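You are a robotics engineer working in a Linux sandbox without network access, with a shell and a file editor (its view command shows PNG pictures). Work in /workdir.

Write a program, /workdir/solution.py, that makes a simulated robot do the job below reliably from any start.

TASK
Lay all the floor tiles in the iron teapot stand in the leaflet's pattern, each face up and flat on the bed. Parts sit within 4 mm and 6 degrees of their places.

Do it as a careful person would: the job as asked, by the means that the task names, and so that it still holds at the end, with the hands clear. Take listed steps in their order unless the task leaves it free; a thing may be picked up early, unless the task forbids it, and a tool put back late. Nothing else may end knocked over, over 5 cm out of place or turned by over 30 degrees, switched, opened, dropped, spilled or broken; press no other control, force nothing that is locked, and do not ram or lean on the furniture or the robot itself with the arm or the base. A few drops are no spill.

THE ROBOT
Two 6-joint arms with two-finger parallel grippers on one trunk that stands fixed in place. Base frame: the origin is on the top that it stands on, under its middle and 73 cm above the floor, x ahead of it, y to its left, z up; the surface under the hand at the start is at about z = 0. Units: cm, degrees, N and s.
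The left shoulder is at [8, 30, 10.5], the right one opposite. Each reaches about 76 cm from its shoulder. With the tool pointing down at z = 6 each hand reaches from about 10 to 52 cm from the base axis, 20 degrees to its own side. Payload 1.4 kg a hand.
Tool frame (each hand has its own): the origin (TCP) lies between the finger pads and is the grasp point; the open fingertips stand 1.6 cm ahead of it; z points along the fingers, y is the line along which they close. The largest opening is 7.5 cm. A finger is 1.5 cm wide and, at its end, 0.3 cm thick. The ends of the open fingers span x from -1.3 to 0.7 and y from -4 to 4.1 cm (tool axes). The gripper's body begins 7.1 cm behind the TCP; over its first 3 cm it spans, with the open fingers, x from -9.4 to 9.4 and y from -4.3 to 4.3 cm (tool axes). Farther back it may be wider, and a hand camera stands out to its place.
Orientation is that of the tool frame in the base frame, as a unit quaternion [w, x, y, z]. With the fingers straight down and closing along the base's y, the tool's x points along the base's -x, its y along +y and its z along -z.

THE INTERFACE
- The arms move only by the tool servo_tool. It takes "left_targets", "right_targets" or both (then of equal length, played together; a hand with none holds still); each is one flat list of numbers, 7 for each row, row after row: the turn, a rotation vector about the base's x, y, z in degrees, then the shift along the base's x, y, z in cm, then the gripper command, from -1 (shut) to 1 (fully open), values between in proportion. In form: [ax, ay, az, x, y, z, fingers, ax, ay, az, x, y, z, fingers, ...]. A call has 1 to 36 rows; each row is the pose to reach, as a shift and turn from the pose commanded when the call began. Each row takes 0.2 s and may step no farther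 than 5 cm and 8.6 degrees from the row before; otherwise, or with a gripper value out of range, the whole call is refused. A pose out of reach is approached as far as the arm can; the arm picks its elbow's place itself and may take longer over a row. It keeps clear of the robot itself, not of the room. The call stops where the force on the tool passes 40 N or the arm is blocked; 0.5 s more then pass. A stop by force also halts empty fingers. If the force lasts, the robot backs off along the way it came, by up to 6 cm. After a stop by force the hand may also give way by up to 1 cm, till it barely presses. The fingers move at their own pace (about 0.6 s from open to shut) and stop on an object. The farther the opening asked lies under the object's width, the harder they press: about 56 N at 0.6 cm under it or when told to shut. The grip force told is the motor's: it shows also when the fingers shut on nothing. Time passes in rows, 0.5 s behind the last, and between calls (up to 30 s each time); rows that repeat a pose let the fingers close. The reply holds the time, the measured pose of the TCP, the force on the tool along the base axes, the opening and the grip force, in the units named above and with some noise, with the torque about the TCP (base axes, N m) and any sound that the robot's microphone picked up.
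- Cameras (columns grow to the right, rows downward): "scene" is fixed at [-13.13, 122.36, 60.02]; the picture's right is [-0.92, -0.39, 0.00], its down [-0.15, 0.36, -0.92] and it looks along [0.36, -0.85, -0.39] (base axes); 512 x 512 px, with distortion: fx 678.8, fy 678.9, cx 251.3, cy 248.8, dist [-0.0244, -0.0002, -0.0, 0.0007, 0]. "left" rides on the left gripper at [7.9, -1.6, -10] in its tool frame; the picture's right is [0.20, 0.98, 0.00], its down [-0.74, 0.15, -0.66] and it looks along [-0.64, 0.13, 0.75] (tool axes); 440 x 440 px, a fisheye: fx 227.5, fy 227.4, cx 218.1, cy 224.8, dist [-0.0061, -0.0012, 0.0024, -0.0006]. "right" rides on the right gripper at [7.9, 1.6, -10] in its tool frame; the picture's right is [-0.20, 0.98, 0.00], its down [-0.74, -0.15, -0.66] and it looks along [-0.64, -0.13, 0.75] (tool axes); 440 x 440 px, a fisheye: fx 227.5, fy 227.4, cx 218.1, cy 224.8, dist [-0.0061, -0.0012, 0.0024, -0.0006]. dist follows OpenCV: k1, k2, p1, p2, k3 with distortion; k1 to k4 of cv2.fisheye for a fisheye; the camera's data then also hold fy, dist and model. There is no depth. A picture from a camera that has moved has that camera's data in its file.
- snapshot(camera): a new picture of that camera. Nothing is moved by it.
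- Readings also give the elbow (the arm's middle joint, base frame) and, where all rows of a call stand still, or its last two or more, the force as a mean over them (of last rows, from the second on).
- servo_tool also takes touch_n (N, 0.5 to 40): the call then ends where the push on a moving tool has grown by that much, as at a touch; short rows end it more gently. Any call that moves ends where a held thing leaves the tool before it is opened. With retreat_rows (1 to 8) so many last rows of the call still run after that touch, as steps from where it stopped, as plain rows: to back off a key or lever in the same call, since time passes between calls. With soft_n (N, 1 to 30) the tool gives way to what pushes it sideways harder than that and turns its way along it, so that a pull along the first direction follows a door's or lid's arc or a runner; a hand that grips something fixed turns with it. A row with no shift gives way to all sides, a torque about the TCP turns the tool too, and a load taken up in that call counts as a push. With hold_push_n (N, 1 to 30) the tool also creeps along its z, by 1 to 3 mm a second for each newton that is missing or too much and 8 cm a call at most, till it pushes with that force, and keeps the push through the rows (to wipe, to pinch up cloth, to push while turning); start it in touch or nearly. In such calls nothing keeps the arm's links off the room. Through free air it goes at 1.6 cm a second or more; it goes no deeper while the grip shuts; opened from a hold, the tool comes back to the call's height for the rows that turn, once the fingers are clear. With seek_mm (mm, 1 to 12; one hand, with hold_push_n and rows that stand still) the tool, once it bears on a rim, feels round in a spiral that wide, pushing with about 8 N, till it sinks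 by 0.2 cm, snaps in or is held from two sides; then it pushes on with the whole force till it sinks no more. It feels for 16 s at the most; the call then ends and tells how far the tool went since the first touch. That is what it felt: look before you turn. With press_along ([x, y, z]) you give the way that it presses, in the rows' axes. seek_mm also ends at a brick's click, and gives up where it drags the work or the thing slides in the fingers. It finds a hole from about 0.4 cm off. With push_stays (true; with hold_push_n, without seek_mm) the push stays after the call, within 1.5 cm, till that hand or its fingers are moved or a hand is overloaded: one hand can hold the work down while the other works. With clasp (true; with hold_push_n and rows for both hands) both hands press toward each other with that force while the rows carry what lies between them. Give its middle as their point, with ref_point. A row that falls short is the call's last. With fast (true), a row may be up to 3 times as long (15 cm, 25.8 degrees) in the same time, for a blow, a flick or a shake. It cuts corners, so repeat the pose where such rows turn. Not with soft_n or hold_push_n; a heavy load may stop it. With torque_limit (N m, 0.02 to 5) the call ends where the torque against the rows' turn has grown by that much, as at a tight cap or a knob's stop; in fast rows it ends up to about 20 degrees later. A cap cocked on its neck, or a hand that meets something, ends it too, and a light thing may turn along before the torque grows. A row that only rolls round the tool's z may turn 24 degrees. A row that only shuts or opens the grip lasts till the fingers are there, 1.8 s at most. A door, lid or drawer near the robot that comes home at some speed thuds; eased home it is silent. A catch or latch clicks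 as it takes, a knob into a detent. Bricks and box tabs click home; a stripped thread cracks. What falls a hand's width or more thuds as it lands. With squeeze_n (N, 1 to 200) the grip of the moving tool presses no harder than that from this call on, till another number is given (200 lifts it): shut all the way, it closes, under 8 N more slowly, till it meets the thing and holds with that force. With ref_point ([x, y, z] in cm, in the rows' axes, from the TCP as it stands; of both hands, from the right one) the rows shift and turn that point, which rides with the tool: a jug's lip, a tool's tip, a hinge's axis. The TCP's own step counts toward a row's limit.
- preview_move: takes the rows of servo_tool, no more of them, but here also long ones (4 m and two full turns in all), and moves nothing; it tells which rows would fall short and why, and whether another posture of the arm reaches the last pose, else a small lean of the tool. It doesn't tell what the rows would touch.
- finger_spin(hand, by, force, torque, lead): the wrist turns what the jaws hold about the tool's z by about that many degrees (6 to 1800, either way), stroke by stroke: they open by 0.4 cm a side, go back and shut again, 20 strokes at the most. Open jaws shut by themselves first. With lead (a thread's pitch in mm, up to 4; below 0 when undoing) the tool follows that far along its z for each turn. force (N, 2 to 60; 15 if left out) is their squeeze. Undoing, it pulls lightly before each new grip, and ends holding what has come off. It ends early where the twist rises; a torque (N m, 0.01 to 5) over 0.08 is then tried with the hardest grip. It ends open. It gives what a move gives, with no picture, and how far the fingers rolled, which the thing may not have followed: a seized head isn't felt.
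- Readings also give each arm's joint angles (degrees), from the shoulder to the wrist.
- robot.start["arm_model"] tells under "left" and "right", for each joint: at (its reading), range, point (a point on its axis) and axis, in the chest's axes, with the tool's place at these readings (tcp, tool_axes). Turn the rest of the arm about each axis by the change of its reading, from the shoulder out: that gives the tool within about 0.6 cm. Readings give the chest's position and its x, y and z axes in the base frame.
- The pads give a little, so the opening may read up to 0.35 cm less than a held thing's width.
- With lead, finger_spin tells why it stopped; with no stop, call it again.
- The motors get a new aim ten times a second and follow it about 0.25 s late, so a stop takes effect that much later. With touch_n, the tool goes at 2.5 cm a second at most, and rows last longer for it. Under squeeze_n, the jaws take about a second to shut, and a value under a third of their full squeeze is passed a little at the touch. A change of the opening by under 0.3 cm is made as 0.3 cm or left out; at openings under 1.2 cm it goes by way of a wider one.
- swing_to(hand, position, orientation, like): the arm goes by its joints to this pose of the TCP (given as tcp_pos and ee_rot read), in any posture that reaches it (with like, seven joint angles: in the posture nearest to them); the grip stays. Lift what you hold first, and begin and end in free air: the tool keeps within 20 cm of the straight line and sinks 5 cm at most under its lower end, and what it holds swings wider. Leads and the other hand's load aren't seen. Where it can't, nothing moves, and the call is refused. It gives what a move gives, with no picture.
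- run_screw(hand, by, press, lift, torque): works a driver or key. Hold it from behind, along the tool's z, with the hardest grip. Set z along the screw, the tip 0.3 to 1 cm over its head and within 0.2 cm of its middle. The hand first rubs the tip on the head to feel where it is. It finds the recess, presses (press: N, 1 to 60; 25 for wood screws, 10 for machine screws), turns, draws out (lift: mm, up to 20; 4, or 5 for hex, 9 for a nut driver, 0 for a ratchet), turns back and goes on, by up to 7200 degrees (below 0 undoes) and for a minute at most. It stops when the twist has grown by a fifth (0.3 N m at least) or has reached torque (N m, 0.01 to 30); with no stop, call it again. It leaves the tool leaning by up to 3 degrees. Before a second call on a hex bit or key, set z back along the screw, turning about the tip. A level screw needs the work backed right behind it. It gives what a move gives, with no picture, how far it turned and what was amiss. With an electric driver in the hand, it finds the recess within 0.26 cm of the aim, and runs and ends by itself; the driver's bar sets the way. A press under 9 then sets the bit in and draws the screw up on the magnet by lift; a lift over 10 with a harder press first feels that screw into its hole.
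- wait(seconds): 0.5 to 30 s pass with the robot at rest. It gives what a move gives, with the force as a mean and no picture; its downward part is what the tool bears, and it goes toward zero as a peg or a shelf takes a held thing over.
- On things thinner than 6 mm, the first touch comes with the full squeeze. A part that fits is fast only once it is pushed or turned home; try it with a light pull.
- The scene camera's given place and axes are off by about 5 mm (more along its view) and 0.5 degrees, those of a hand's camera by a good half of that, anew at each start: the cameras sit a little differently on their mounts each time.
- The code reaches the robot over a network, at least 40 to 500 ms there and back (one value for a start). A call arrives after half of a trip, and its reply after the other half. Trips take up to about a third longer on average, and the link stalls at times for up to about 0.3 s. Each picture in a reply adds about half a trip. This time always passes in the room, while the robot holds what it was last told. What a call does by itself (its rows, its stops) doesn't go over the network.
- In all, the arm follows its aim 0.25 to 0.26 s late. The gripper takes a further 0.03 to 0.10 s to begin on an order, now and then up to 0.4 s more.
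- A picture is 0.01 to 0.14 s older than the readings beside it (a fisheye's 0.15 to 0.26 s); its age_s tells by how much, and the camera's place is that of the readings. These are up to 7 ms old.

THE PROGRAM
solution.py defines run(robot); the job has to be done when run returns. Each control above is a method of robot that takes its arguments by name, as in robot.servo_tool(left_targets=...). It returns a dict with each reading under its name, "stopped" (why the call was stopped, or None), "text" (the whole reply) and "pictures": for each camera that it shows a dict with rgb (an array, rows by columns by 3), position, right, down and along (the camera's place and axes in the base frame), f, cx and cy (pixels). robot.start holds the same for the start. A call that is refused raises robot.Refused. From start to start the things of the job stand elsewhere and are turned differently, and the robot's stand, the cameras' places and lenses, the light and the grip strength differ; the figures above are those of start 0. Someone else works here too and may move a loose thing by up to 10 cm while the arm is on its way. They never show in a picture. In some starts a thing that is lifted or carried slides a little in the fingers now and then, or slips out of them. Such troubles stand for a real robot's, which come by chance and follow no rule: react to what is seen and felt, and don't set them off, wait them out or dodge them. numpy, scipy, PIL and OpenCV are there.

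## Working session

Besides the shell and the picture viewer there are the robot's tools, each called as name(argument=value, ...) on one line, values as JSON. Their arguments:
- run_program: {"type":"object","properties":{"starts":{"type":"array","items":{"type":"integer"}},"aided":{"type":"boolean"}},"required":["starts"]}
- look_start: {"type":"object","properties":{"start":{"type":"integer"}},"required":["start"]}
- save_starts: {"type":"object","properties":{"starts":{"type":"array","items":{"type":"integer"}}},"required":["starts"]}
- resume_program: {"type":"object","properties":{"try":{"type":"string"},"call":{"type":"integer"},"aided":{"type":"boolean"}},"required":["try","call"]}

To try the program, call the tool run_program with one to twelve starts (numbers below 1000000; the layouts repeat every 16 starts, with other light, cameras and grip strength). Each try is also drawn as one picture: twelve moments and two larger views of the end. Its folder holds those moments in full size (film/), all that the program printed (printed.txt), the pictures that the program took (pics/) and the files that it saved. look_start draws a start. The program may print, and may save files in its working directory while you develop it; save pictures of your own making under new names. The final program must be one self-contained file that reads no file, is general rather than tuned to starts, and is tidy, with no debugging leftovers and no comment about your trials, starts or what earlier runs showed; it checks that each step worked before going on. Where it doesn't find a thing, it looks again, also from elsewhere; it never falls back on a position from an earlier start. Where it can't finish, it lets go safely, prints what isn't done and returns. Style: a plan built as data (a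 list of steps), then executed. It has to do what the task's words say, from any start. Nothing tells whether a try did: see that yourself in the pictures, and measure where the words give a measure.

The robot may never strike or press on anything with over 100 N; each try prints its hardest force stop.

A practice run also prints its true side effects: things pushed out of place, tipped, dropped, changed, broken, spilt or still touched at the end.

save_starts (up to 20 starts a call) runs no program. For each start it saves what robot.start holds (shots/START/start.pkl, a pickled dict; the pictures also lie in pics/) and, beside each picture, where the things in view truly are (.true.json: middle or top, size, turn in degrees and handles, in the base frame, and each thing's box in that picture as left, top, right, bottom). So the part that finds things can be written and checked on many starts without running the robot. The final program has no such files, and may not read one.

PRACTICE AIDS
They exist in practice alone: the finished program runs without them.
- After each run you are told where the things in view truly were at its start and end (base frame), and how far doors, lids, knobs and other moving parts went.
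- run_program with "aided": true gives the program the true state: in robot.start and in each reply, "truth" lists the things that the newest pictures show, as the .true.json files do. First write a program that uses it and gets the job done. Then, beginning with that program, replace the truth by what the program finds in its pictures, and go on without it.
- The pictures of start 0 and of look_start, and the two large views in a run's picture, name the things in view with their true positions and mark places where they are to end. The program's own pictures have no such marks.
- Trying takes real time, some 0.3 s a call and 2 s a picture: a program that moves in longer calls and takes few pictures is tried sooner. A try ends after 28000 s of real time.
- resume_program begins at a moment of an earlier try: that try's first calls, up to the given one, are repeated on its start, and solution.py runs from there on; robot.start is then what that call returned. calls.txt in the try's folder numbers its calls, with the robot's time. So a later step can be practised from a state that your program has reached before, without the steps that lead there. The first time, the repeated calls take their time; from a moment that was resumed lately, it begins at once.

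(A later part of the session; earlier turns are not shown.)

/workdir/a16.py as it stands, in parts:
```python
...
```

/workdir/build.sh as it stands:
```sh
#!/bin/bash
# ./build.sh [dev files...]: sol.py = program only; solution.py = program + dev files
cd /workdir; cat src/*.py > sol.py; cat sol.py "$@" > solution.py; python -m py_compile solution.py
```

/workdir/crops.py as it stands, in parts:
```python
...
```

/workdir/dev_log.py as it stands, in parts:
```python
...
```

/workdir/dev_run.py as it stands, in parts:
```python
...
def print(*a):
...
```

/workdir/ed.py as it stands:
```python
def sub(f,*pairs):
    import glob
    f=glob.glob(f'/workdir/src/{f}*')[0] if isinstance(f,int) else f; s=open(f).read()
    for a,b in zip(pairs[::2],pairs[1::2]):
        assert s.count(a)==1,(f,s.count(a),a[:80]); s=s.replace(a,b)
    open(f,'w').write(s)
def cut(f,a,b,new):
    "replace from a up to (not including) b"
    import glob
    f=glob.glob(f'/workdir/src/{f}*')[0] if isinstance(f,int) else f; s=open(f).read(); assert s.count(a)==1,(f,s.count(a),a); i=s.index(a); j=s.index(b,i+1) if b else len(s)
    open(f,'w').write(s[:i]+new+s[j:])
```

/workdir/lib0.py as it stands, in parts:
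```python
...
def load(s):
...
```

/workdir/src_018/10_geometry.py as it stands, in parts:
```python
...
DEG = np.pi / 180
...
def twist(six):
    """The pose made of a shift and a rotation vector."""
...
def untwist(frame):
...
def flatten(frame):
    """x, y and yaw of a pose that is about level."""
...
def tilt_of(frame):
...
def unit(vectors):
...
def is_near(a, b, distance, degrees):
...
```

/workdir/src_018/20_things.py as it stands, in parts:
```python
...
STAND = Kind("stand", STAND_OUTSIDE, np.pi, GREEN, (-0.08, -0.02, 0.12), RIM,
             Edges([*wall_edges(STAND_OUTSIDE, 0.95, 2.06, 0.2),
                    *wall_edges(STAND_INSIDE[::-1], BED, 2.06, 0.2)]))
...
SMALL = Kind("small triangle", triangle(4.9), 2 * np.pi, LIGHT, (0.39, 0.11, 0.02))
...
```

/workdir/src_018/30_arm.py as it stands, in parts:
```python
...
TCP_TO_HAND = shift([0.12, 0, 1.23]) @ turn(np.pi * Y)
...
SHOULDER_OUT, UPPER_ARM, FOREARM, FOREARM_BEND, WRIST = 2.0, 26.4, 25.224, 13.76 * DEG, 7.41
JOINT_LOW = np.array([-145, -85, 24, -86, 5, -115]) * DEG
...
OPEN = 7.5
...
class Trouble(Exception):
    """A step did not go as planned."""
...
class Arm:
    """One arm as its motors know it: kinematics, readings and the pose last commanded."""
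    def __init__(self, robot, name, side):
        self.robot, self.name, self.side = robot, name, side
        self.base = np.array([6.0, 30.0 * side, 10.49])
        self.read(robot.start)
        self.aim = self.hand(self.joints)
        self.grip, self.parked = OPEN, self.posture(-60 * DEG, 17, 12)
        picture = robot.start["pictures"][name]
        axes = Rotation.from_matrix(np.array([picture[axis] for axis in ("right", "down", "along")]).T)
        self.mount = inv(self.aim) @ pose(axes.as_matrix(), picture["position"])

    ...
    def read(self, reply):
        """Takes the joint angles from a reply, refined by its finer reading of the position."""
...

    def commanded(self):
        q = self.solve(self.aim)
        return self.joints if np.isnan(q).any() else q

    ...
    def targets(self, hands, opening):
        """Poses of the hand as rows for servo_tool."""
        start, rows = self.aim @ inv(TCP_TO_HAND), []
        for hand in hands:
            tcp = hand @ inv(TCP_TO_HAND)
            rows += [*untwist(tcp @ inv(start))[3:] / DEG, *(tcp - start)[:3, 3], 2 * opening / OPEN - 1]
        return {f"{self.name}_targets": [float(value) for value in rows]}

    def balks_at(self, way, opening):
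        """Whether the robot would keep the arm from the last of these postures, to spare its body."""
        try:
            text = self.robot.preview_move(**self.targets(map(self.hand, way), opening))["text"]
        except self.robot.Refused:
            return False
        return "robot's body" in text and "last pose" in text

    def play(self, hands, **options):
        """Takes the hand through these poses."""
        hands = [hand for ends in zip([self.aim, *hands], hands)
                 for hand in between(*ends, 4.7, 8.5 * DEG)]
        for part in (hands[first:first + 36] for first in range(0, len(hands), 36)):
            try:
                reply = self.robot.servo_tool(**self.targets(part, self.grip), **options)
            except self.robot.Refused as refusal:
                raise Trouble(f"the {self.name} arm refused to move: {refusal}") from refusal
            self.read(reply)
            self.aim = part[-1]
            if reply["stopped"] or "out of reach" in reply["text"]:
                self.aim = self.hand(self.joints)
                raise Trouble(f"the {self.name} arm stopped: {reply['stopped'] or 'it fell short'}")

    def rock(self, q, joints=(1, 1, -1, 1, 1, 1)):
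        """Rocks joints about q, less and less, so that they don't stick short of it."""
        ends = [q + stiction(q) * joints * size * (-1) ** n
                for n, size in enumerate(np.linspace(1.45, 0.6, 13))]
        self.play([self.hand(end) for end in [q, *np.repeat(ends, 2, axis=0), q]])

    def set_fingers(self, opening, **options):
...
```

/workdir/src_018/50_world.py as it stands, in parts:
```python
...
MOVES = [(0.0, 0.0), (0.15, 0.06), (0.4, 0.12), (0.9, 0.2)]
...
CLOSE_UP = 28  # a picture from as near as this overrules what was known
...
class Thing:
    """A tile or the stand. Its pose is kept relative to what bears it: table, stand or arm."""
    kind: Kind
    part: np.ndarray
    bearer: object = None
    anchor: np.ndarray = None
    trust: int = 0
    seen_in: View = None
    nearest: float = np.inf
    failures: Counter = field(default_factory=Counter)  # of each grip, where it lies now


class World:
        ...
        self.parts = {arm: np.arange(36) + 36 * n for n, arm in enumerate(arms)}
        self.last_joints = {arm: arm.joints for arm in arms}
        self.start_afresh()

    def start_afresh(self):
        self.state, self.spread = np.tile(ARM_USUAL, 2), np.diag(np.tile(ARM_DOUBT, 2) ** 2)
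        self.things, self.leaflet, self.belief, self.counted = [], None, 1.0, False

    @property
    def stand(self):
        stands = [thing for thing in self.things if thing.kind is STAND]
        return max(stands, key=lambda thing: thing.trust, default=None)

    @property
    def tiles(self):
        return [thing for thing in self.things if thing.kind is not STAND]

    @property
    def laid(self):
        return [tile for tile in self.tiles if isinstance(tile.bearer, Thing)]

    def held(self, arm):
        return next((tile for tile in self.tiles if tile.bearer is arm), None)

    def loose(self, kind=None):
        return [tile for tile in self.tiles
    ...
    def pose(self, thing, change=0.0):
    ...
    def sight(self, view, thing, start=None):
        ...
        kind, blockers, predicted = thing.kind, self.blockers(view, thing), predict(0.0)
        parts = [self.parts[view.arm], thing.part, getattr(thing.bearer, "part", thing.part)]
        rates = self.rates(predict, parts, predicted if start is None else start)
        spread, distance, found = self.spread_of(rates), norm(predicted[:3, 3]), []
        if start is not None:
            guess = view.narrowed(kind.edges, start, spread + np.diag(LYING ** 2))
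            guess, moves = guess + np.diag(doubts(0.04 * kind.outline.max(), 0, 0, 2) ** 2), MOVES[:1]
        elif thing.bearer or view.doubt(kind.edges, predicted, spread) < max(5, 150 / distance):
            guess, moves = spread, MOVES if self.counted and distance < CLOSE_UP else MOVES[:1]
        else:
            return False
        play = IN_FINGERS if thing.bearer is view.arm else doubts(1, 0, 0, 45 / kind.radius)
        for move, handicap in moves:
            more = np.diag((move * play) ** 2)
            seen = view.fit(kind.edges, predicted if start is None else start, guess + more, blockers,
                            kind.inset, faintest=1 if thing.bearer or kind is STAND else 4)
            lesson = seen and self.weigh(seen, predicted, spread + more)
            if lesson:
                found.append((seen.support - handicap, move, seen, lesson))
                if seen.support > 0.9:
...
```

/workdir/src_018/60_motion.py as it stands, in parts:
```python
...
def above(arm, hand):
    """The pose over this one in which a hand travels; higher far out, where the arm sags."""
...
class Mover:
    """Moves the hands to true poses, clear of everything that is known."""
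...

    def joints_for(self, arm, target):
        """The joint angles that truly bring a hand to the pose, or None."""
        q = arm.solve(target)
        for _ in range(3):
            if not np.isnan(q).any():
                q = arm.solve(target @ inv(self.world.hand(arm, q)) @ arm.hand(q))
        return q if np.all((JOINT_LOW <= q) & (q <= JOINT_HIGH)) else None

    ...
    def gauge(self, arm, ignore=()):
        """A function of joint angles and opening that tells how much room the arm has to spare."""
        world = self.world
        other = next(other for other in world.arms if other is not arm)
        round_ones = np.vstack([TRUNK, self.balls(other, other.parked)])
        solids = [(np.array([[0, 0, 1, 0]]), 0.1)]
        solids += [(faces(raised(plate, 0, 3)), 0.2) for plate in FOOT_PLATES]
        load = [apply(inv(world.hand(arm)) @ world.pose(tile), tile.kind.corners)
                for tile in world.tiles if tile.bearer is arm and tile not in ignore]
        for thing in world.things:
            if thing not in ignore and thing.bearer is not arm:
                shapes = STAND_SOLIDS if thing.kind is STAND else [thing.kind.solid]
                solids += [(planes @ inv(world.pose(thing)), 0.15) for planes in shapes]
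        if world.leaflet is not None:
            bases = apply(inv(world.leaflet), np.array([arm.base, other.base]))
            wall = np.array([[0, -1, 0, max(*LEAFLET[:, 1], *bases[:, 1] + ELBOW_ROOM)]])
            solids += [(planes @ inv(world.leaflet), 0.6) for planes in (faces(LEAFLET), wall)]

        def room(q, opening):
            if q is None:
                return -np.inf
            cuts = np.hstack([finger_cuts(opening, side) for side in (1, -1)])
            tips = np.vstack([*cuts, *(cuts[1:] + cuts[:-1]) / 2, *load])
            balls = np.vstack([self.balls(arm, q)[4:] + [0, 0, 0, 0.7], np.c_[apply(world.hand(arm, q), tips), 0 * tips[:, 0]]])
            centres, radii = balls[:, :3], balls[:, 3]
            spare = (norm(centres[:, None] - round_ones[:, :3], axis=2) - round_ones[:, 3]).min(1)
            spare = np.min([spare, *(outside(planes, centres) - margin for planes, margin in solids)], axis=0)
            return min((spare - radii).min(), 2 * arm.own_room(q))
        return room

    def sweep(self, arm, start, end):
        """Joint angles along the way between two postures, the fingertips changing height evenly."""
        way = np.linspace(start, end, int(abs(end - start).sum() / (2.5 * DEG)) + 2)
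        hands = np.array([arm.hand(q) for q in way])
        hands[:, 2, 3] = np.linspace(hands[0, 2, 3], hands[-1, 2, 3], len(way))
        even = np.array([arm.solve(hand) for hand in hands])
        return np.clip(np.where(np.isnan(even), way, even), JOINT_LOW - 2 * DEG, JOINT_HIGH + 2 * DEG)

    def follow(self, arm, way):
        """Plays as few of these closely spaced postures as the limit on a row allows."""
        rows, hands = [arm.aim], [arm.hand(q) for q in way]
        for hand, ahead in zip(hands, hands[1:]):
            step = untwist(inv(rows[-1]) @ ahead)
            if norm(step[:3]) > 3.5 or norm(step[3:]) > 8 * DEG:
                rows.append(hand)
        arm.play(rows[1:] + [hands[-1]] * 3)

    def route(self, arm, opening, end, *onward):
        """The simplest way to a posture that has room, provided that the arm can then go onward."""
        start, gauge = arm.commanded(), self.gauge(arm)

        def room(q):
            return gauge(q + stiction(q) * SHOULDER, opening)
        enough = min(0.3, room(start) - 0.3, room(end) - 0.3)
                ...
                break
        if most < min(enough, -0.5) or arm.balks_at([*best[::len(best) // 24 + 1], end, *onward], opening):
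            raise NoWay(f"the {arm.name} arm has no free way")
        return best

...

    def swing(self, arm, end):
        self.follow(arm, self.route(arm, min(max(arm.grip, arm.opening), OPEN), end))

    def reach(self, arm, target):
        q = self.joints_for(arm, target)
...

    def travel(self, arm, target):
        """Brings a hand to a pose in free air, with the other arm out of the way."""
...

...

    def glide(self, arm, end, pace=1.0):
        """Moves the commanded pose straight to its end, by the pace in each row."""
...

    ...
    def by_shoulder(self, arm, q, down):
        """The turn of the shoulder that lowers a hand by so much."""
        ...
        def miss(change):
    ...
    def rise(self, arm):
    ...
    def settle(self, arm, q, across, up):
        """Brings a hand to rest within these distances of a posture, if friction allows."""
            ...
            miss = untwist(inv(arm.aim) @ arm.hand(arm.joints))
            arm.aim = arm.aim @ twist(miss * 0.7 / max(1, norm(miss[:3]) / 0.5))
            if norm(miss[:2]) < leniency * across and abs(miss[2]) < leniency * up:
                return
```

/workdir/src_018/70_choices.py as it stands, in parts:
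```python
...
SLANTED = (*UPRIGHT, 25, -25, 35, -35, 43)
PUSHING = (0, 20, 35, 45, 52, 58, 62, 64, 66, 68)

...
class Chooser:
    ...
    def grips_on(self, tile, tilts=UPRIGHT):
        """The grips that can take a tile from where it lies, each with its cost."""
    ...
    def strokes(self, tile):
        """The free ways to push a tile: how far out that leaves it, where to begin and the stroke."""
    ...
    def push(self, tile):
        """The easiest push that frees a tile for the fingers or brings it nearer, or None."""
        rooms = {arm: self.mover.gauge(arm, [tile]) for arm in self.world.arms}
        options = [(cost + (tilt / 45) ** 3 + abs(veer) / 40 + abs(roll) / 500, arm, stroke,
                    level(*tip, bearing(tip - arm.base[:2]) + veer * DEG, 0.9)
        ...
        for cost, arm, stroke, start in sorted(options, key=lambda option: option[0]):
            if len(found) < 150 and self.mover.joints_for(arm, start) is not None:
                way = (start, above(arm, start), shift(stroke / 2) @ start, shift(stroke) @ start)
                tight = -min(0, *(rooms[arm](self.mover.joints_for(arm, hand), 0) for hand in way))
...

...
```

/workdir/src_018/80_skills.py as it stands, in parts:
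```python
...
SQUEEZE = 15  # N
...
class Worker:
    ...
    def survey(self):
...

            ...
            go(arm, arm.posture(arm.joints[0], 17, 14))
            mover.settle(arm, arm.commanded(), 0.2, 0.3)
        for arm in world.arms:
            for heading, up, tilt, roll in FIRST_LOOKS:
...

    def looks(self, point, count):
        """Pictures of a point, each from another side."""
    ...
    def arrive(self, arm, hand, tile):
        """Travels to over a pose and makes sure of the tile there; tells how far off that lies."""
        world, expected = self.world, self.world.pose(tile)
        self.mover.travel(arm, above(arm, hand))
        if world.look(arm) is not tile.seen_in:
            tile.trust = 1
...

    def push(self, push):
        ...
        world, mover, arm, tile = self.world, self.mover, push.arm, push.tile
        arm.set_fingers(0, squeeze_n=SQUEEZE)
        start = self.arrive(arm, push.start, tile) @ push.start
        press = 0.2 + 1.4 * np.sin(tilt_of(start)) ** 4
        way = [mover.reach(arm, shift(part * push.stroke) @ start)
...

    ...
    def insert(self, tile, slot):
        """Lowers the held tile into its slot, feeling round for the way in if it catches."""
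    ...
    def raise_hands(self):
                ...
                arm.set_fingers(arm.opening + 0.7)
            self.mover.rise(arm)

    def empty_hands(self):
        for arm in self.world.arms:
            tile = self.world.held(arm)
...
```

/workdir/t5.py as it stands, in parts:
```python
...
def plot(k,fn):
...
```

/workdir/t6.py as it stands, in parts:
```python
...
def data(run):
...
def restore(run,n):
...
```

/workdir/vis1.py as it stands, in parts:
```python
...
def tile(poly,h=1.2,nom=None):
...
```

```bash
cd /workdir && python tr.py 018/57 | sed -n '9,25p' | cut -c1-260; python - <<'E'
from t6 import *
L,K=data('018_start57')
for n in (311,312,313,316,317,333,340,341,342,343,357,473,474,475,631): print(n,L[n][0],[t[:260] for t in L[n][2]['text'].split('\n') if any(k in t for k in ('reach','stopped','leant','short'))])
E
python rows.py 018/57:317 018/57:475 018/57:631 | cut -c1-100 | awk 'NR<4 || /^at/ || NR%4==0'
```

```text
310 small l35: [317 the left arm stopped: it fell short]
326 small l35: [333 the left arm stopped: it fell short]
339 small l43: [343 the left arm stopped: stopped in row 32 (left hand): the arm was blocked (arm near the rob]
349 small l43: [357 the left arm stopped: it fell short]
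366 small l-12: ok
400 small r0: goal 1.4,-2.2 si 2.0,-0.9,4 un 1.7,-0.9,6 sl -0.4,-0.1,7 | -0.0,-0.6,7 => 0.9,-1.4 -1.8
453 push small 14,-23 t20 -0,-5 [c small 13.5,-26.6]
472 push small 14,-27 t35 2,2 [475 the left arm stopped: it fell short]
481 push small 14,-27 t35 2,2 [486 the left arm stopped: it fell short]
492 push small 14,-27 t35 2,2 [497 the left arm stopped: it fell short]
503 push small 14,-27 t35 2,2 [508 the left arm stopped: it fell short]
514 push small 14,-27 t35 2,2 [519 the left arm stopped: it fell short]
525 push small 14,-27 t35 0,5 [c small 13.6,-23.3]
545 small r-25: ok
577 small r0: goal 2.2,1.5 si 1.9,3.9,5 un 1.0,2.7,8 sl -0.6,-0.3,9 | -0.5,-0.0,8 => -0.6,0.0 -0.4
618 red l0: [631 the left arm stopped: stopped in row 11 (left hand): the force on the tool passed its limi]
638 red l0: ok
311 preview_move ['right hand would fall short: row 21 (row 21: joint 4, 6 at its end (1 is at the shoulder); short by 1.0 cm and 240.0 degrees; another posture of the arm reaches the last pose)']
312 servo_tool []
313 preview_move ['left hand would fall short: row 22 (row 22: joint 4 at its end (1 is at the shoulder); short by 3.5 cm and 194.0 degrees; another posture of the arm reaches the last pose)']
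316 servo_tool []
317 servo_tool ["left hand out of reach, approached as far as the arm can: row 4 (row 4: the arm would meet the robot's body; short by 1.1 cm and 1.0 degrees)"]
333 servo_tool ["left hand out of reach, approached as far as the arm can: row 1 (row 1: the arm would meet the robot's body; short by 0.6 cm and 0.0 degrees)"]
340 preview_move ['every row is in reach']
341 servo_tool []
342 preview_move ['left hand would fall short: row 22 (row 22: joint 4, 6 at its end (1 is at the shoulder); short by 3.5 cm and 190.0 degrees; another posture of the arm reaches the last pose)']
343 servo_tool ["stopped in row 32 (left hand): the arm was blocked (arm near the robot's body); the commanded pose is now the measured one"]
357 servo_tool ["left hand out of reach, approached as far as the arm can: row 2 (row 2: the arm would meet the robot's body; short by 1.4 cm and 3.0 degrees)"]
473 servo_tool []
474 preview_move ['left hand would fall short: row 20, 21, 22, 23 (row 20: the arm would meet the other arm; short by 0.4 cm and 0.0 degrees; no clear posture reaches the last pose from here)']
475 servo_tool ['left hand out of reach, approached as far as the arm can: row 3 (row 3: the arm would meet the other arm; short by 1.3 cm and 2.0 degrees)']
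631 servo_tool ['stopped in row 11 (left hand): the force on the tool passed its limit at 40 N (the readings are from after the stop); the commanded pose is now the measured one']
1 [ 13.02 -23.5    5.98] [ 76.  46.  55.  54.  61. -47.]
2 [ 13.   -23.63   5.08] [ 76.  46.  58.  51.  61. -47.]
3 [ 12.99 -23.77   4.17] [ 77.  46.  60.  49.  61. -47.]
4 [ 12.97 -23.9    3.27] [ 77.  46.  62.  46.  61. -47.]
at [ 76.5  46.   58.1  50.6  61.6 -46.2] ["left hand out of reach, approached as far as the arm can:
1 [ 14.21 -23.52  12.02] [75. 32. 71. 43. 85. 69.]
5 [ 11.47 -27.66   8.53] [79. 40. 67. 38. 86. 81.]
at [78.3 35.8 75.5 34.4 84.6 77.2] ['left hand out of reach, approached as far as the arm can: row 3
3 [28.05 15.39 -0.2 ] [ 27.  12. 118.  52.  92.  48.]
7 [28.04 15.41 -0.18] [ 27.  12. 118.  52.  92.  48.]
11 [28.03 15.42 -0.15] [ 27.  12. 118.  52.  92.  48.]
15 [28.02 15.43 -0.13] [ 27.  12. 118.  51.  92.  48.]
19 [28.01 15.44 -0.11] [ 27.  12. 118.  51.  91.  48.]
23 [28.   15.45 -0.09] [ 27.  12. 119.  51.  91.  48.]
27 [27.99 15.46 -0.07] [ 27.  11. 119.  51.  91.  47.]
at [ 27.8   8.6 117.5  52.   89.4  48.4] ['stopped in row 11 (left hand): the force on the tool pass
```

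```bash
cd /workdir && python crops.py 018_start57 310 640 6 "(0,440,0,440)" .5 >/dev/null; python - <<'E'
import cv2; print(cv2.imread('/workdir/v/a.png').shape)
E
```

```text
(1760, 1320, 3)
```

```bash
cd /workdir && python a16.py 018/57:618:650; grep -n "^ 6[1-4][0-9]" runs/018_start57/trace.txt | cut -c1-200; RAW=1 python t7.py 018/57:red:623 018/57:red:637 | tail -12
```

```text
018/57:618:650
618 look hand z 5.68 5.68
620 19 cmd [ 11.81 -40.31  11.99] at [ 12.78 -40.93  12.26] lag [-1.39 -0.84  1.41  1.02  0.64 -0.28] 7.5 
622 13 cmd [27.89 14.27  5.4 ] at [27.37 13.24  5.18] lag [-1.38 -0.32 -0.39  0.68  1.45 -1.3 ] 7.5 
623 look hand z 4.97 5.0
624 2 cmd [27.89 14.27  5.4 ] at [27.36 13.19  5.2 ] lag [-1.47 -0.34 -0.33  0.65  1.43 -1.4 ] 6.59 
625 7 cmd [27.88 14.22  1.06] at [27.72 13.08  1.71] lag [-1.22  0.3   1.09 -0.71  1.41 -1.39] 6.59 
626 28 cmd [27.88 14.22  1.06] at [27.7  13.02  1.72] lag [-1.26  0.48  0.88 -0.51  1.47 -1.78] 6.59 
627 28 cmd [27.93 14.52  0.89] at [27.71 13.08  1.71] lag [-1.3   0.61  1.05 -0.62  2.16 -1.94] 6.59 
628 28 cmd [27.97 14.83  0.72] at [27.74 13.14  1.73] lag [-1.28  0.75  1.26 -0.78  2.86 -2.13] 6.59 
629 28 cmd [28.01 15.12  0.54] at [27.73 13.35  1.66] lag [-1.35  0.78  1.49 -1.15  3.1  -1.97] 6.59 
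630 28 cmd [28.06 15.41  0.34] at [28.07 14.06  1.58] lag [-1.05  0.91  1.86 -1.6   1.97 -1.63] 6.59 
631 28 cmd [27.94 15.5   0.03] at [28.28 14.2   1.69] lag [-0.93  2.26  1.55 -1.08  1.58 -1.44] 6.59 
632 7 cmd [28.73 13.96  3.31] at [28.58 13.92  2.84] lag [-0.17 -1.11  0.06  0.01  0.09  0.  ] 6.59 
633 5 cmd [28.37 14.18  5.79] at [28.06 14.31  5.02] lag [-0.02 -0.94 -0.87  0.52  0.09  0.05] 6.59 
635 14 cmd [12.24 40.81 12.  ] at [12.41 41.32 12.1 ] lag [ 0.29 -0.62  0.72  0.51 -0.19 -0.2 ] 6.59 
637 14 cmd [ 38.13 -22.71   7.16] at [ 38.98 -22.93   7.56] lag [0.82 0.24 0.99 0.7  0.83 2.18] 7.5 
638 look hand z 7.42 7.44
640 14 cmd [ 11.81 -40.31  11.99] at [ 13.24 -41.12  12.51] lag [-2.29 -0.95  2.19  1.22  0.64 -1.28] 7.5 
642 22 cmd [27.8  14.25  5.31] at [27.35 14.68  5.25] lag [ 0.02  0.7  -1.06 -0.16 -0.3  -0.83] 7.5 
643 look hand z 5.14 5.14
644 2 cmd [27.8  14.25  5.31] at [27.38 14.71  5.17] lag [ 0.05  0.46 -1.01 -0.18 -0.32 -0.63] 6.59 
645 7 cmd [27.57 14.8   1.  ] at [27.71 14.8   1.47] lag [ 0.14  0.88  0.21 -0.27 -0.27 -0.86] 6.59 
646 28 cmd [27.57 14.8   1.  ] at [27.57 14.89  0.9 ] lag [-0.05 -0.1  -0.17  0.14 -0.28 -0.05] 6.59 
647 28 cmd [27.58 14.74  1.07] at [27.49 14.87  0.91] lag [-0.12  0.03 -0.48  0.33 -0.35 -0.19] 6.59 
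648 2 cmd [27.58 14.74  1.07] at [27.51 14.88  0.9 ] lag [-0.09  0.05 -0.51  0.39 -0.37 -0.2 ] 4.96 
649 look hand z 0.79 0.79
139: 612   slide ['[-0.06 -0.03  0.86  0.09  0.12] lag [-0.08 -0.    0.02  0.07 -0.1   0.06]']
140: 613   check_hold [-0.05 -0.    0.85  0.06  0.05] slip [ 0.   -0.01  0.    0.05  0.06 -0.28]
141: 618   let_go [-0.06  0.   -0.    0.02 -0.38]
142: 618 take red flower [28.15 14.79 20.86] left 0 0
143: 631 !! lay the red flower at (7.2, 0): the left arm stopped: stopped in row 11 (left hand): the force on the tool passed its limit at 40 N (the readings are from after the stop); the commanded po
144: 638 take red flower [28.16 14.78 20.85] left 270 0
018/57:red:623 grain 3.2
  fit [28.15 14.79  0.  ] sup 1.00 doubt 1.0 [-0.06 -0.11 -0.02 -0.14  0.06 -0.06] tone [-0.12  0.71 -0.02] d 18   -> TrueTraceback (most recent call last):
  File "/workdir/t7.py", line 20, in <module>
    k,w,v=restore(run,n); print(a,'grain %.1f'%v.grain); w.study(v)
          ~~~~~~~^^^^^^^
  File "/workdir/t6.py", line 10, in restore
    L,K=data(run); d=K[n]; k=Worker(Fake(L[0][2])); w=k.world
                     ~^^^
KeyError: 637
```

```bash
cd /workdir && python - <<'E'
from ed import *
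sub(30,'''        start, rows = self.aim @ inv(TCP_TO_HAND), []
        for hand in hands:
            tcp = hand @ inv(TCP_TO_HAND)
            rows += [*untwist(tcp @ inv(start))[3:] / DEG, *(tcp - start)[:3, 3], 2 * opening / OPEN - 1]
''','''        start, turned, rows = self.aim @ inv(TCP_TO_HAND), np.zeros(3), []
        for hand in hands:
            tcp = hand @ inv(TCP_TO_HAND)
            least = untwist(tcp @ inv(start))[3:] / DEG
            turned = least - 360 * unit(least) * (norm(least - turned) > 180)
            rows += [*turned, *(tcp - start)[:3, 3], 2 * opening / OPEN - 1]
''',
'''    def balks_at(self, way, opening):
        """Whether the robot would keep the arm from the last of these postures, to spare its body."""
''','''    def balks_at(self, way, opening, obstacles):
        """Whether the robot would keep the arm from the last of these postures, to spare itself."""
''',
'''return "robot's body" in text and "last pose" in text''','''return "last pose" in text and any(obstacle in text for obstacle in obstacles)''',
'''            self.read(reply)
            self.aim = part[-1]
            if reply["stopped"] or "out of reach" in reply["text"]:
                self.aim = self.hand(self.joints)
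''','''            was_overbent = self.overbent
            self.read(reply)
            self.aim = part[-1]
            if reply["stopped"] or "out of reach" in reply["text"] or self.overbent > was_overbent:
                self.aim, self.adrift = self.hand(self.joints), not reply["stopped"] or self.overbent
''',
'''    def commanded(self):
''','''    @property
    def overbent(self):
        return self.joints[2] < FOREARM_BEND

    @property
    def is_parked(self):
        return abs(self.joints - self.parked).max() < 3 * DEG

    def commanded(self):
''',
'''    def rock(self, q''','''    def raise_elbow(self, q):
        """Brings an elbow that has snapped through the straight back up, in the posture q."""
        tcp = self.hand(q) @ inv(TCP_TO_HAND)
        self.read(self.robot.swing_to(
            hand=self.name, position=tcp[:3, 3].tolist(), like=np.insert(q / DEG, 2, 0).tolist(),
            orientation=np.roll(Rotation.from_matrix(tcp[:3, :3]).as_quat(), 1).tolist()))
        self.aim = self.hand(q)

    def rock(self, q''',
'''        self.aim = self.hand(self.joints)
        self.grip,''','''        self.aim, self.adrift = self.hand(self.joints), False
        self.grip,''')
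cut(60,'''        hands = np.array([arm.hand(q) for q in way])''','''
    def follow''','''        heights = np.array([arm.hand(q)[2, 3] for q in way])
        humps = heights - np.linspace(heights[0], heights[-1], len(way))
        return np.array([q + self.by_shoulder(arm, q, hump) for q, hump in zip(way, humps)])
''')
sub(60,'''        if most < min(enough, -0.5) or arm.balks_at([*best[::len(best) // 24 + 1], end, *onward], opening):
''','''        obstacles = ["robot's body"] + ["other arm"] * int(self.other(arm).is_parked)
        if most < min(enough, -0.5) or arm.balks_at([*best[::len(best) // 24 + 1], end, *onward], opening, obstacles):
''',
'''        world = self.world
        other = next(other for other in world.arms if other is not arm)
''','''        world, other = self.world, self.other(arm)
''',
'''    def joints_for(self''','''    def other(self, arm):
        return next(other for other in self.world.arms if other is not arm)

    def joints_for(self''')
cut(60,'''    def swing(self''','''    def reach(''','''    def swing(self, arm, end, *onward):
        self.follow(arm, self.route(arm, min(max(arm.grip, arm.opening), OPEN), end, *onward))

''')
cut(60,'''    def travel(self''','''    def glide(''','''    def travel(self, arm, target, *onward):
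        """Brings a hand to a pose in free air, with the other arm out of the way."""
        self.park(self.other(arm))
        self.swing(arm, *(self.reach(arm, hand) for hand in (target, *onward)))

    def park(self, arm):
        if not arm.is_parked:
            self.rise(arm)
            self.swing(arm, arm.parked)

    def find_aim(self, arm, q):
        """Learns where the motors really aim, from where the hand comes to rest in free air."""
        for _ in range(2):
            arm.rock(q)
            arm.aim, arm.adrift = arm.hand(arm.joints), False

    def regain(self, arm):
        """Takes charge again of an arm that fell short of its aim."""
        if arm.overbent:
            q = np.maximum(arm.commanded(), JOINT_LOW + 6 * DEG * np.eye(6)[2])
            arm.raise_elbow(q + self.by_shoulder(arm, q, arm.hand(q)[2, 3] - 12))
        self.park(arm)
        self.find_aim(arm, arm.parked)

''')
sub(60,'''            arm.aim = arm.aim @ twist(miss * 0.7 / max(1, norm(miss[:3]) / 0.5))
''','''            if leniency > 1 and norm(miss[:3]) > 0.6:
                arm.adrift = True
                raise Trouble(f"the {arm.name} hand doesn't get to its place")
            arm.aim = arm.aim @ twist(miss * 0.7 / max(1, norm(miss[:3]) / 0.5))
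''')
sub(80,'''            mover.settle(arm, arm.commanded(), 0.2, 0.3)
''','''            mover.find_aim(arm, arm.commanded())
''','''        self.mover.travel(arm, above(arm, hand))
''','''        self.mover.travel(arm, above(arm, hand), hand)
''','''            self.mover.rise(arm)
''','''            self.mover.rise(arm)
            if arm.adrift:
                self.mover.regain(arm)
''','''        arm.set_fingers(0, squeeze_n=SQUEEZE)
        start = self.arrive(arm, push.start, tile) @ push.start
        press''','''        tile.failures[arm] += 1
        arm.set_fingers(0, squeeze_n=SQUEEZE)
        start = self.arrive(arm, push.start, tile) @ push.start
        press''')
sub(70,'PUSHING = (0, 20,','PUSHING = (-35, -20, 0, 20,','''(cost + (tilt / 45) ** 3 + abs(veer) / 40 + abs(roll) / 500, arm''','''(cost + abs(tilt / 45) ** 3 + abs(veer) / 40 + abs(roll) / 500 + 2 * tile.failures[arm], arm''',
'''            if len(found) < 150 and self.mover.joints_for(arm, start) is not None:
''','''            q = self.mover.joints_for(arm, start) if len(found) < 150 else None
            if q is not None:
                cost += max(0, 33 - q[2] / DEG) / 4
''')
sub(50,'# of each grip, where','# of each grip and arm, where')
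E
grep -n "^ 2[2-9][0-9]" runs/018_start54/trace.txt | cut -c1-170 | head -30; tail -22 runs/018_start57/trace.txt | cut -c1-200
```

```text
53: 226   take [ 0.06 -0.04 -0.01 -0.09 -0.13 -0.04] open 2.06
54: 229   check_hold [ 0.24 -0.11  2.85  0.99 -0.63] slip [-0.   -0.    0.   -0.06 -0.07  0.  ]
55: 235   check_hold [ 0.04 -0.32  1.89  2.86 -0.09] slip [-0.    0.    0.   -0.11 -0.08  0.03]
56: 235   hover goal [0.02 0.   0.68 0.   0.  ]
57: 239   sink ['[-0.03  0.07  0.18  0.86 -0.13] lag [ 0.04  1.62  0.08  0.22 -0.04 -0.01]']
58: 240   check_hold [-0.    0.08  0.18  0.85 -0.13] slip [-0.   -0.    0.01 -0.18 -0.1   0.02]
59: 244   unload ['[ 0.02  0.04  0.37  0.5  -0.1 ] lag [ 0.01 -0.87  0.09  0.15 -0.02 -0.01]']
60: 244   slide ['[ 0.02  0.04  0.37  0.5  -0.1 ] lag [ 0.01 -0.87  0.09  0.15 -0.02 -0.01]']
61: 245   check_hold [ 0.    0.03  0.39  0.48 -0.14] slip [-0.   -0.    0.01 -0.24 -0.1   0.01]
62: 250   let_go [-0.69  0.07  0.    0.01 -0.16]
63: 250 nudge short border [-0.69  0.07  0.    0.01 -0.16]
64: 250   nudge [-0.69  0.07  0.    0.01 -0.16]
65: 250 nudge short border [-0.69  0.07  0.    0.01 -0.16]
66: 250   nudge [-0.69  0.07  0.    0.01 -0.16]
67: 250 nudge short border [-0.69  0.07  0.    0.01 -0.16]
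68: 250   nudge [-0.69  0.07  0.    0.01 -0.16]
69: 250 !! lay the short border at (-11.9, 0): the short border at (-11.9, 0) doesn't lie right
70: 253 nudge short border [-0.69  0.06  0.    0.01 -0.21]
71: 253   nudge [-0.69  0.06  0.    0.01 -0.21]
72: 253 nudge short border [-0.69  0.06  0.    0.01 -0.21]
73: 253   nudge [-0.69  0.06  0.    0.01 -0.21]
74: 253 nudge short border [-0.69  0.06  0.    0.01 -0.21]
75: 253   nudge [-0.69  0.06  0.    0.01 -0.21]
76: 253 !! lay the short border at (-11.9, 0): the short border at (-11.9, 0) doesn't lie right
77: 256 nudge short border [-0.66  0.05 -0.    0.01 -0.2 ]
78: 256   nudge [-0.66  0.05 -0.    0.01 -0.2 ]
79: 256 nudge short border [-0.66  0.05 -0.    0.01 -0.2 ]
80: 256   nudge [-0.66  0.05 -0.    0.01 -0.2 ]
81: 256 nudge short border [-0.66  0.05 -0.    0.01 -0.2 ]
82: 256   nudge [-0.66  0.05 -0.    0.01 -0.2 ]
1088   nudge [-0.64  0.08  0.02  0.06 -0.07]
1088 nudge short border [-0.64  0.08  0.02  0.06 -0.07]
1088   nudge [-0.64  0.08  0.02  0.06 -0.07]
1088 nudge short border [-0.64  0.08  0.02  0.06 -0.07]
1088   nudge [-0.64  0.08  0.02  0.06 -0.07]
1088 !! check the whole pattern: the short border at (-11.9, 0) doesn't lie right
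1091 confirm short border [ 38.43 -35.1   10.33]
1094   confirm short border [ 38.44 -35.09  10.32]
1094 confirm small triangle [ 31.83 -13.99  57.36]
1097   confirm small triangle [ 31.83 -14.02  57.37]
1097 nudge red flower [-0.16  0.23  0.    0.03 -0.14]
1097   nudge [-0.16  0.23  0.    0.03 -0.14]
1097 nudge red flower [-0.16  0.23  0.    0.03 -0.14]
1097   nudge [-0.16  0.23  0.    0.03 -0.14]
1097 nudge red flower [-0.16  0.23  0.    0.03 -0.14]
1097   nudge [-0.16  0.23  0.    0.03 -0.14]
1097 nudge large triangle [-0.3  -0.14  0.    0.03 -0.08]
1097   nudge [-0.3  -0.14  0.    0.03 -0.08]
1097 nudge large triangle [-0.3  -0.14  0.    0.03 -0.08]
1097   nudge [-0.3  -0.14  0.    0.03 -0.08]
1097 nudge large triangle [-0.3  -0.14  0.    0.03 -0.08]
1097   nudge [-0.3  -0.14  0.    0.03 -0.08]
```

```bash
cd /workdir && ./build.sh dev_log.py dev_run.py; grep -n "short border" runs/018_start57/trace.txt | head -12 | cut -c1-120;  RAW=1 B="(0,620,130,750)" S=1 python t7.py 018/54:short:250
```

```text
1:  48   learn 17 leaflet 1.19 stand [ 36.24 -23.32 100.39]22; short border [ 45.83  16.22 161.2 ]10; small triangle [ 2
29: 131 take short border [ 36.68 -51.48  91.27] right 180 0
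41: 168 take short border [ 45.86  16.23 161.28] left 180 0
46: 193 take short border [20.06  4.93 11.62] right 0 0
257:1082 confirm short border [ 38.45 -34.97  10.38]
258:1085   confirm short border [ 38.41 -35.24  10.2 ]
261:1088 nudge short border [-0.64  0.08  0.02  0.06 -0.07]
263:1088 nudge short border [-0.64  0.08  0.02  0.06 -0.07]
265:1088 nudge short border [-0.64  0.08  0.02  0.06 -0.07]
267:1088 !! check the whole pattern: the short border at (-11.9, 0) doesn't lie right
268:1091 confirm short border [ 38.43 -35.1   10.33]
269:1094   confirm short border [ 38.44 -35.09  10.32]
018/54:short:250 grain 2.4
  fit [ 32.59 -25.78   1.42] sup 1.00 doubt 4.5 [-0.03 -0.71  0.01 -0.01 -0.05 -0.  ] tone [0.15 0.61 0.12] d 17   -> True
```

View /workdir/v/a.png

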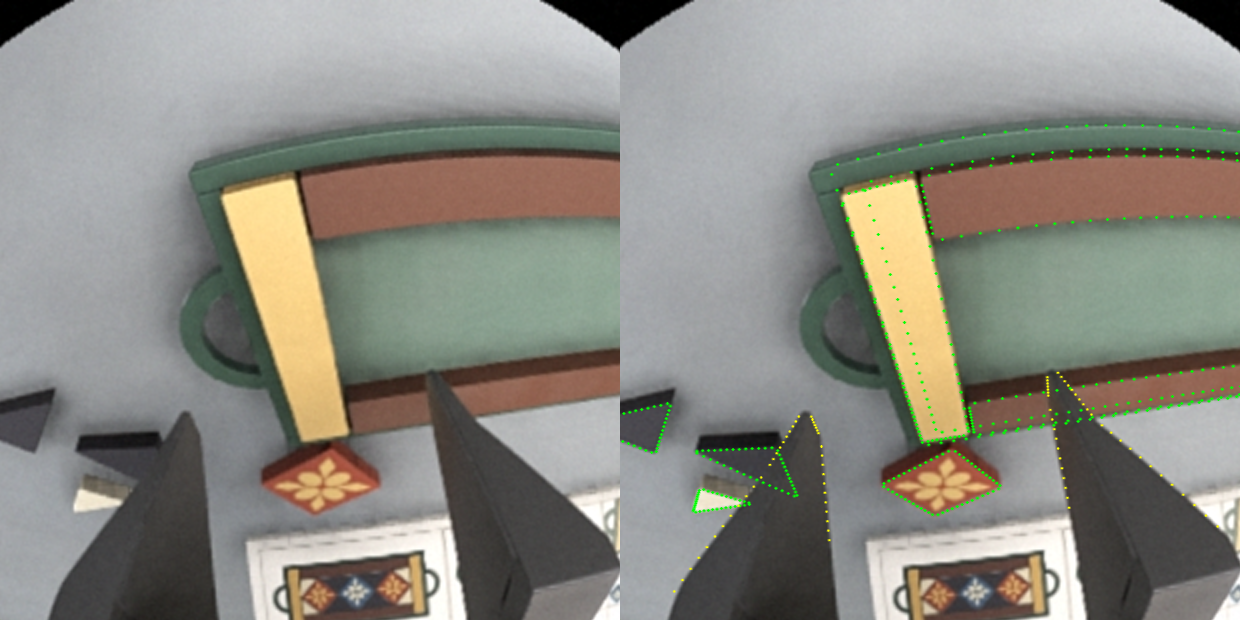

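```bash
cd /workdir && python t7.py 018/54:stand:245 018/54:stand:250 018/54:long:250 | cut -c1-700; cat t8.py
```

```text
018/54:stand:245 grain 2.4
  fit [ 32.36 -14.47  -0.  ] sup 0.98 doubt 0.8 [ 0.01  0.01 -0.01 -0.03 -0.01  0.02] tone [-0.35  0.22  0.03] d 19   -> True
018/54:stand:250 grain 2.4
  fit [ 32.37 -14.47  -0.  ] sup 0.78 doubt 1.0 [-0.07 -0.02 -0.   -0.05  0.02 -0.06] tone [-0.35  0.23  0.04] d 21  fit [ 32.37 -14.47  -0.  ] sup 0.89 doubt 3.1 [-0.13 -0.03  0.   -0.04 -0.03 -0.08] tone [-0.34  0.23  0.04] d 21  fit [ 32.37 -14.47  -0.  ] sup 0.97 doubt 7.8 [ 0.62 -0.03  0.   -0.03 -0.01 -0.12] tone [-0.37  0.19  0.03] d 21   -> True
018/54:long:250 grain 2.4
  fit [ 27.69 -13.97   1.42] sup 0.78 doubt 1.7 [ 0.    0.02 -0.01  0.01 -0.    0.12] tone [-0.38  0.42 -0.07] d 18  fit [ 27.69 -13.97   1.42] sup 0.78 doubt 3.4 [ 0.15  0.03 -0.01  0.02 -0.01  0.14] tone [-0.38  0.42 -0.07] d 18  fit [ 27.69 -13.97   1.42] sup 1.00 doubt 8.4 [-0.65  0.03 -0.01  0.02 -0.01  0.16] tone [-0.39  0.43 -0.07] d 18   -> True
  fit [ 37.13 -13.61   1.42] sup 0.77 doubt 1.5 [ 0.11 -0.    0.02 -0.06 -0.04  0.09] tone [-0.52  0.48 -0.08] d 23  fit [ 37.13 -13.61   1.42] sup 0.80 doubt 2.3 [ 0.15 -0.    0.01 -0.05 -0.02  0.19] tone [-0.52  0.48 -0.08] d 23  fit [ 37.13 -13.61   1.42] sup 0.97 doubt 5.1 [-0.79  0.02  0.05 -0.06 -0.21  0.18] tone [-0.55  0.48 -0.07] d 23   -> True
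# re-study every look from its saved state; stats on which near things fail to be sighted, and on big jumps
from t6 import *
for run in sys.argv[1:]:
  run=run.replace('/','_start'); L,K=data(run); C=Counter(); D={}; J=[]; t0=time.process_time()
  for n in K:
    k,w,v=restore(run,n); rel=lambda t: inv(w.pose(w.stand))@w.pose(t) if t in w.laid else w.pose(t); old={t:rel(t) for t in w.things}; w.study(v)
    for t in old:
        if t in w.laid and apart(old[t],rel(t))>.15: J.append(f'{n}{t.kind.name[:3]}{apart(old[t],rel(t)):.2f}')
        if t in w.things and w.top_colours(v,t).size>.6*len(t.kind.top) and norm((w.pose(t)-v.camera)[:3,3])<25:
            key=t.kind.name[:5]+'-'+('held' if isinstance(t.bearer,Arm) else 'laid' if t.bearer else 'loose'); C[key,t.seen_in is v]+=1
            if t.seen_in is not v: D.setdefault(key,[]).append(n)
        if t not in w.things: J.append(f'{n}lost-{t.kind.name[:3]}')
    J+=[f'{n}new-{t.kind.name[:3]}' for t in w.things if t not in old]
  print(run,f'{(time.process_time()-t0)/len(K):.1f}s/look',*[f'{key} {C[key,True]} miss {len(D[key])} {D[key][:4]};' for key in sorted(D)],'\n jumps',*J)
```

```bash
cd /workdir && cat > sj.py <<'E'
# stand jumps from saved states
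from t6 import *
import glob
for r in sys.argv[1:]:
  for d in sorted(glob.glob(f'runs/{r}*')):
    K=pickle.load(open(d+'/looks.pkl','rb')); last=None; out=[]; P=[]
    for n,k in K.items():
        st=[t for t in k['things'] if t[0]=='stand']
        if not st: continue
        t=max(st,key=lambda t:t[4]); F=t[3]@twist(k['state'][t[1]]); P.append(flatten(F))
        if last is not None and not is_near(F,last[1],.14,.6): out.append(f"{last[0]}({sum(isinstance(t[2],int) for t in k['things'])}):{flatten(inv(last[1])@F)/[1,1,DEG]}")
        last=n,F
    print(d[5:],'range',np.ptp(P,axis=0)/[1,1,DEG],*out)
E
python sj.py 018
```

```text
018_start50 range [0.07 0.05 0.08]
018_start51 range [0.08 0.06 0.09]
018_start52 range [0.07 0.06 0.07]
018_start54 range [0.06 0.68 0.23] 250(4):[ 0.62  0.01 -0.04]
018_start55 range [0.72 0.67 0.31] 475(4):[-0.69  0.08 -0.11] 500(5):[-0.22 -0.06  0.07] 627(7):[ 0.23 -0.01 -0.1 ] 662(7):[0.43 0.01 0.19]
018_start57 range [0.27 1.   0.36] 852(11):[-0.58 -0.03  0.3 ] 884(12):[ 0.18 -0.01 -0.17] 903(12):[0.17 0.02 0.08] 1085(15):[ 0.4   0.06 -0.17] 1088(15):[-0.45 -0.03 -0.01]
018_start58 range [0.11 0.65 0.47] 350(6):[0.16 0.01 0.04] 565(10):[-0.58 -0.03  0.27] 661(12):[ 0.53 -0.   -0.26]
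018_start60 range [0.07 0.05 0.1 ]
018_start62 range [0.19 0.17 0.19] 704(9):[ 0.14 -0.05 -0.06]
```

```bash
cd /workdir && python - <<'E'
from ed import *
sub(50,'''            guess, moves = spread, MOVES if self.counted and distance < CLOSE_UP else MOVES[:1]
''','''            guess, moves = spread, MOVES if self.counted and distance < CLOSE_UP else MOVES[:1]
            if kind is STAND and self.laid:  # the tiles' edges could be taken for the rim's
                moves = moves[:1]
''')
E
./build.sh dev_log.py dev_run.py; python tr.py 018/51 | cut -c1-400; cat t5.py
```

```text
018/51  [c small 66.8,-36.2] [c long 53.0,-11.2] [c small 68.2,-47.6]
60 short r35: ok
86 large r35: ok [c short 41.9,-33.3]
116 push small 67,-36 t35 -5,0 [c small 63.1,-36.9] [c short 41.9,-33.3]
136 push small 63,-37 t35 -5,0 [c small 59.0,-37.2]
153 push large 76,-23 t58 -5,0 [c large 71.6,-22.9]
173 push large 72,-23 t52 -5,-2 [c large 67.8,-24.1]
190 push large 68,-24 t35 -5,0 [c large 63.8,-24.2]
208 push large 64,-24 t35 -5,0 [c large 59.8,-24.4]
224 large r35: ok
250 small r35: ok [c small 68.2,-47.7] [279 no hand can get at a small triangle] [c small 68.2,-47.7] [285 no hand can get at a small triangle] [c small 68.2,-47.7] [291 no hand can get at a small triangle] [c small 68.2,-47.7] [297 no hand can get at a small triangle] [c small 68.2,-47.7] [303 no hand can get at a small triangle] [c small 68.2,-47.7] [309 no hand can get at a small triangle] [c s
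# offline planning check on true layouts
from t6 import *
import sol
def setup(s):
    run=s.replace('/','_start'); T=[l.split() for l in open(f'runs/{run}/trace.txt')]
    n0=min(int(t[0]) for t in T if t[1] in('take','push')); n=min(m for m in data(run)[1] if m>n0)
    k,w,v=restore(run,n)
    for t in w.things: t.nearest=10
    w.things=[t for t in w.things if t.trust>1]
    for t in w.things: t.trust=5
    k.choose.note_table()
    return k
def plot(k,fn):
    w=k.world; im=np.full((520,900,3),255,np.uint8); P=lambda o:np.rint(np.c_[450-5*o[:,1],480-5*o[:,0]]).astype(np.int32)
    cv2.fillConvexPoly(im,cv2.convexHull(P(k.choose.table)),(235,235,235))
    for t in w.things: cv2.polylines(im,[P(w.outline(t))],True,(0,0,255) if not t.bearer else (0,0,0))
    cv2.polylines(im,[P(apply(w.leaflet,LEAFLET[[0,3,5,2]])),P(placed(HANDLES,w.pose(w.stand)))],True,(255,0,0))
    for a in w.arms:
        for r in (4,50,70): cv2.circle(im,tuple(map(int,P(a.base[None])[0])),5*r,(0,160,0))
    cv2.imwrite(fn,im)
if __name__=='__main__':
  for s in sys.argv[1:]:
    k=setup(s); w=k.world; out=[]; t0=time.time()
    k.take=lambda t,g: out.append(f'{t.kind.name[:3]}{k.choose.reach_of(w.pose(t)):.0f}{g.arm.name[0]}{g.tilt}')
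    def aside(c): w.put(c.tile,c.goal,LYING*.01); out[-1]+='>'
    k.set_aside=aside
    def push(p): out.append(f'P:{p.tile.kind.name[:3]}{k.choose.reach_of(w.pose(p.tile)):.0f}t{tilt_of(p.start)/DEG:.0f}{p.stroke[:2].round().astype(int)}'); w.put(p.tile,shift(p.stroke-1.2*unit(p.stroke))@w.pose(p.tile),LYING*.01)
    k.push=push; k.confirm=k.count_tiles=lambda *a:None
    try:
        k.gather(); out.append('|')
        for slot in PATTERN:
            for _ in range(6):
                c=k.choose.into(slot,w.loose(slot.kind))
                if not w.loose(slot.kind): break
                if c: break
                k.make_handy(w.loose(slot.kind),[slot])
            else: raise Trouble(str(slot))
            if not c: continue
            out.append(c.take.arm.name[0]+(str(c.take.tilt) if c.take.tilt else '')); w.put(c.tile,w.pose(w.stand)@slot.pose,LYING*.01,w.stand)
    except Trouble as e: out.append('TROUBLE '+str(e)); plot(k,f'v/m{s[4:]}.png')
    print(s,f'{time.time()-t0:.0f}s',*out[out.index('|') if '|' in out and os.environ.get('L') else 0:][:45],flush=True)
```

```bash
cd /workdir && head -1 runs/018_start51/trace.txt | cut -c1-900; python - <<'E'
from t5 import *
L,K=data('018_start51'); n=[m for m in K if m>275][0]
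k,w,v=restore('018_start51',n)
t=[t for t in w.tiles if t.kind is SMALL and w.pose(t)[0,3]>65][0]
print(k.choose.grips_on(t,SLANTED), len(list(k.choose.strokes(t))))
p=k.choose.push(t); print(p and (p.stroke,tilt_of(p.start)/DEG))
n0=[m for m in K if m>60][0]; print([(t[0][:5],t[4]) for t in K[n0]['things']])
plot(k,'v/a.png')
E
```

```text
  48   learn 15 leaflet 1.04 stand [ 39.75 -15.44 139.94]20; red flower [36.96 16.54 44.05]10; small triangle [ 15.34   2.42 -28.35]8; large triangle [ 30.15 -26.48 -88.4 ]9; blue flower [15.8  15.41 20.94]6; short border [ 15.73 -18.14 151.79]6; small triangle [ 8.13  5.27 69.14]4; large triangle [  29.64    5.99 -132.9 ]7; long border [ 34.1  -39.85  16.41]8; red flower [ 42.2  -50.36  50.79]6; large triangle [ 63.64 -28.93   9.8 ]4; large triangle [ 75.45 -23.09 -37.04]5; short border [ 59.17 -43.43  26.01]3; small triangle [ 66.75 -36.29 131.2 ]2; long border [ 53.09 -11.17 134.24]1
{} 22
(array([-4.62,  1.91,  0.  ]), np.float64(45.0))
[('stand', 22), ('red f', 11), ('small', 9), ('large', 9), ('blue ', 7), ('short', 6), ('small', 5), ('large', 8), ('long ', 8), ('red f', 6), ('large', 7), ('large', 7), ('short', 5), ('small', 5), ('long ', 4), ('small', 2)]
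```

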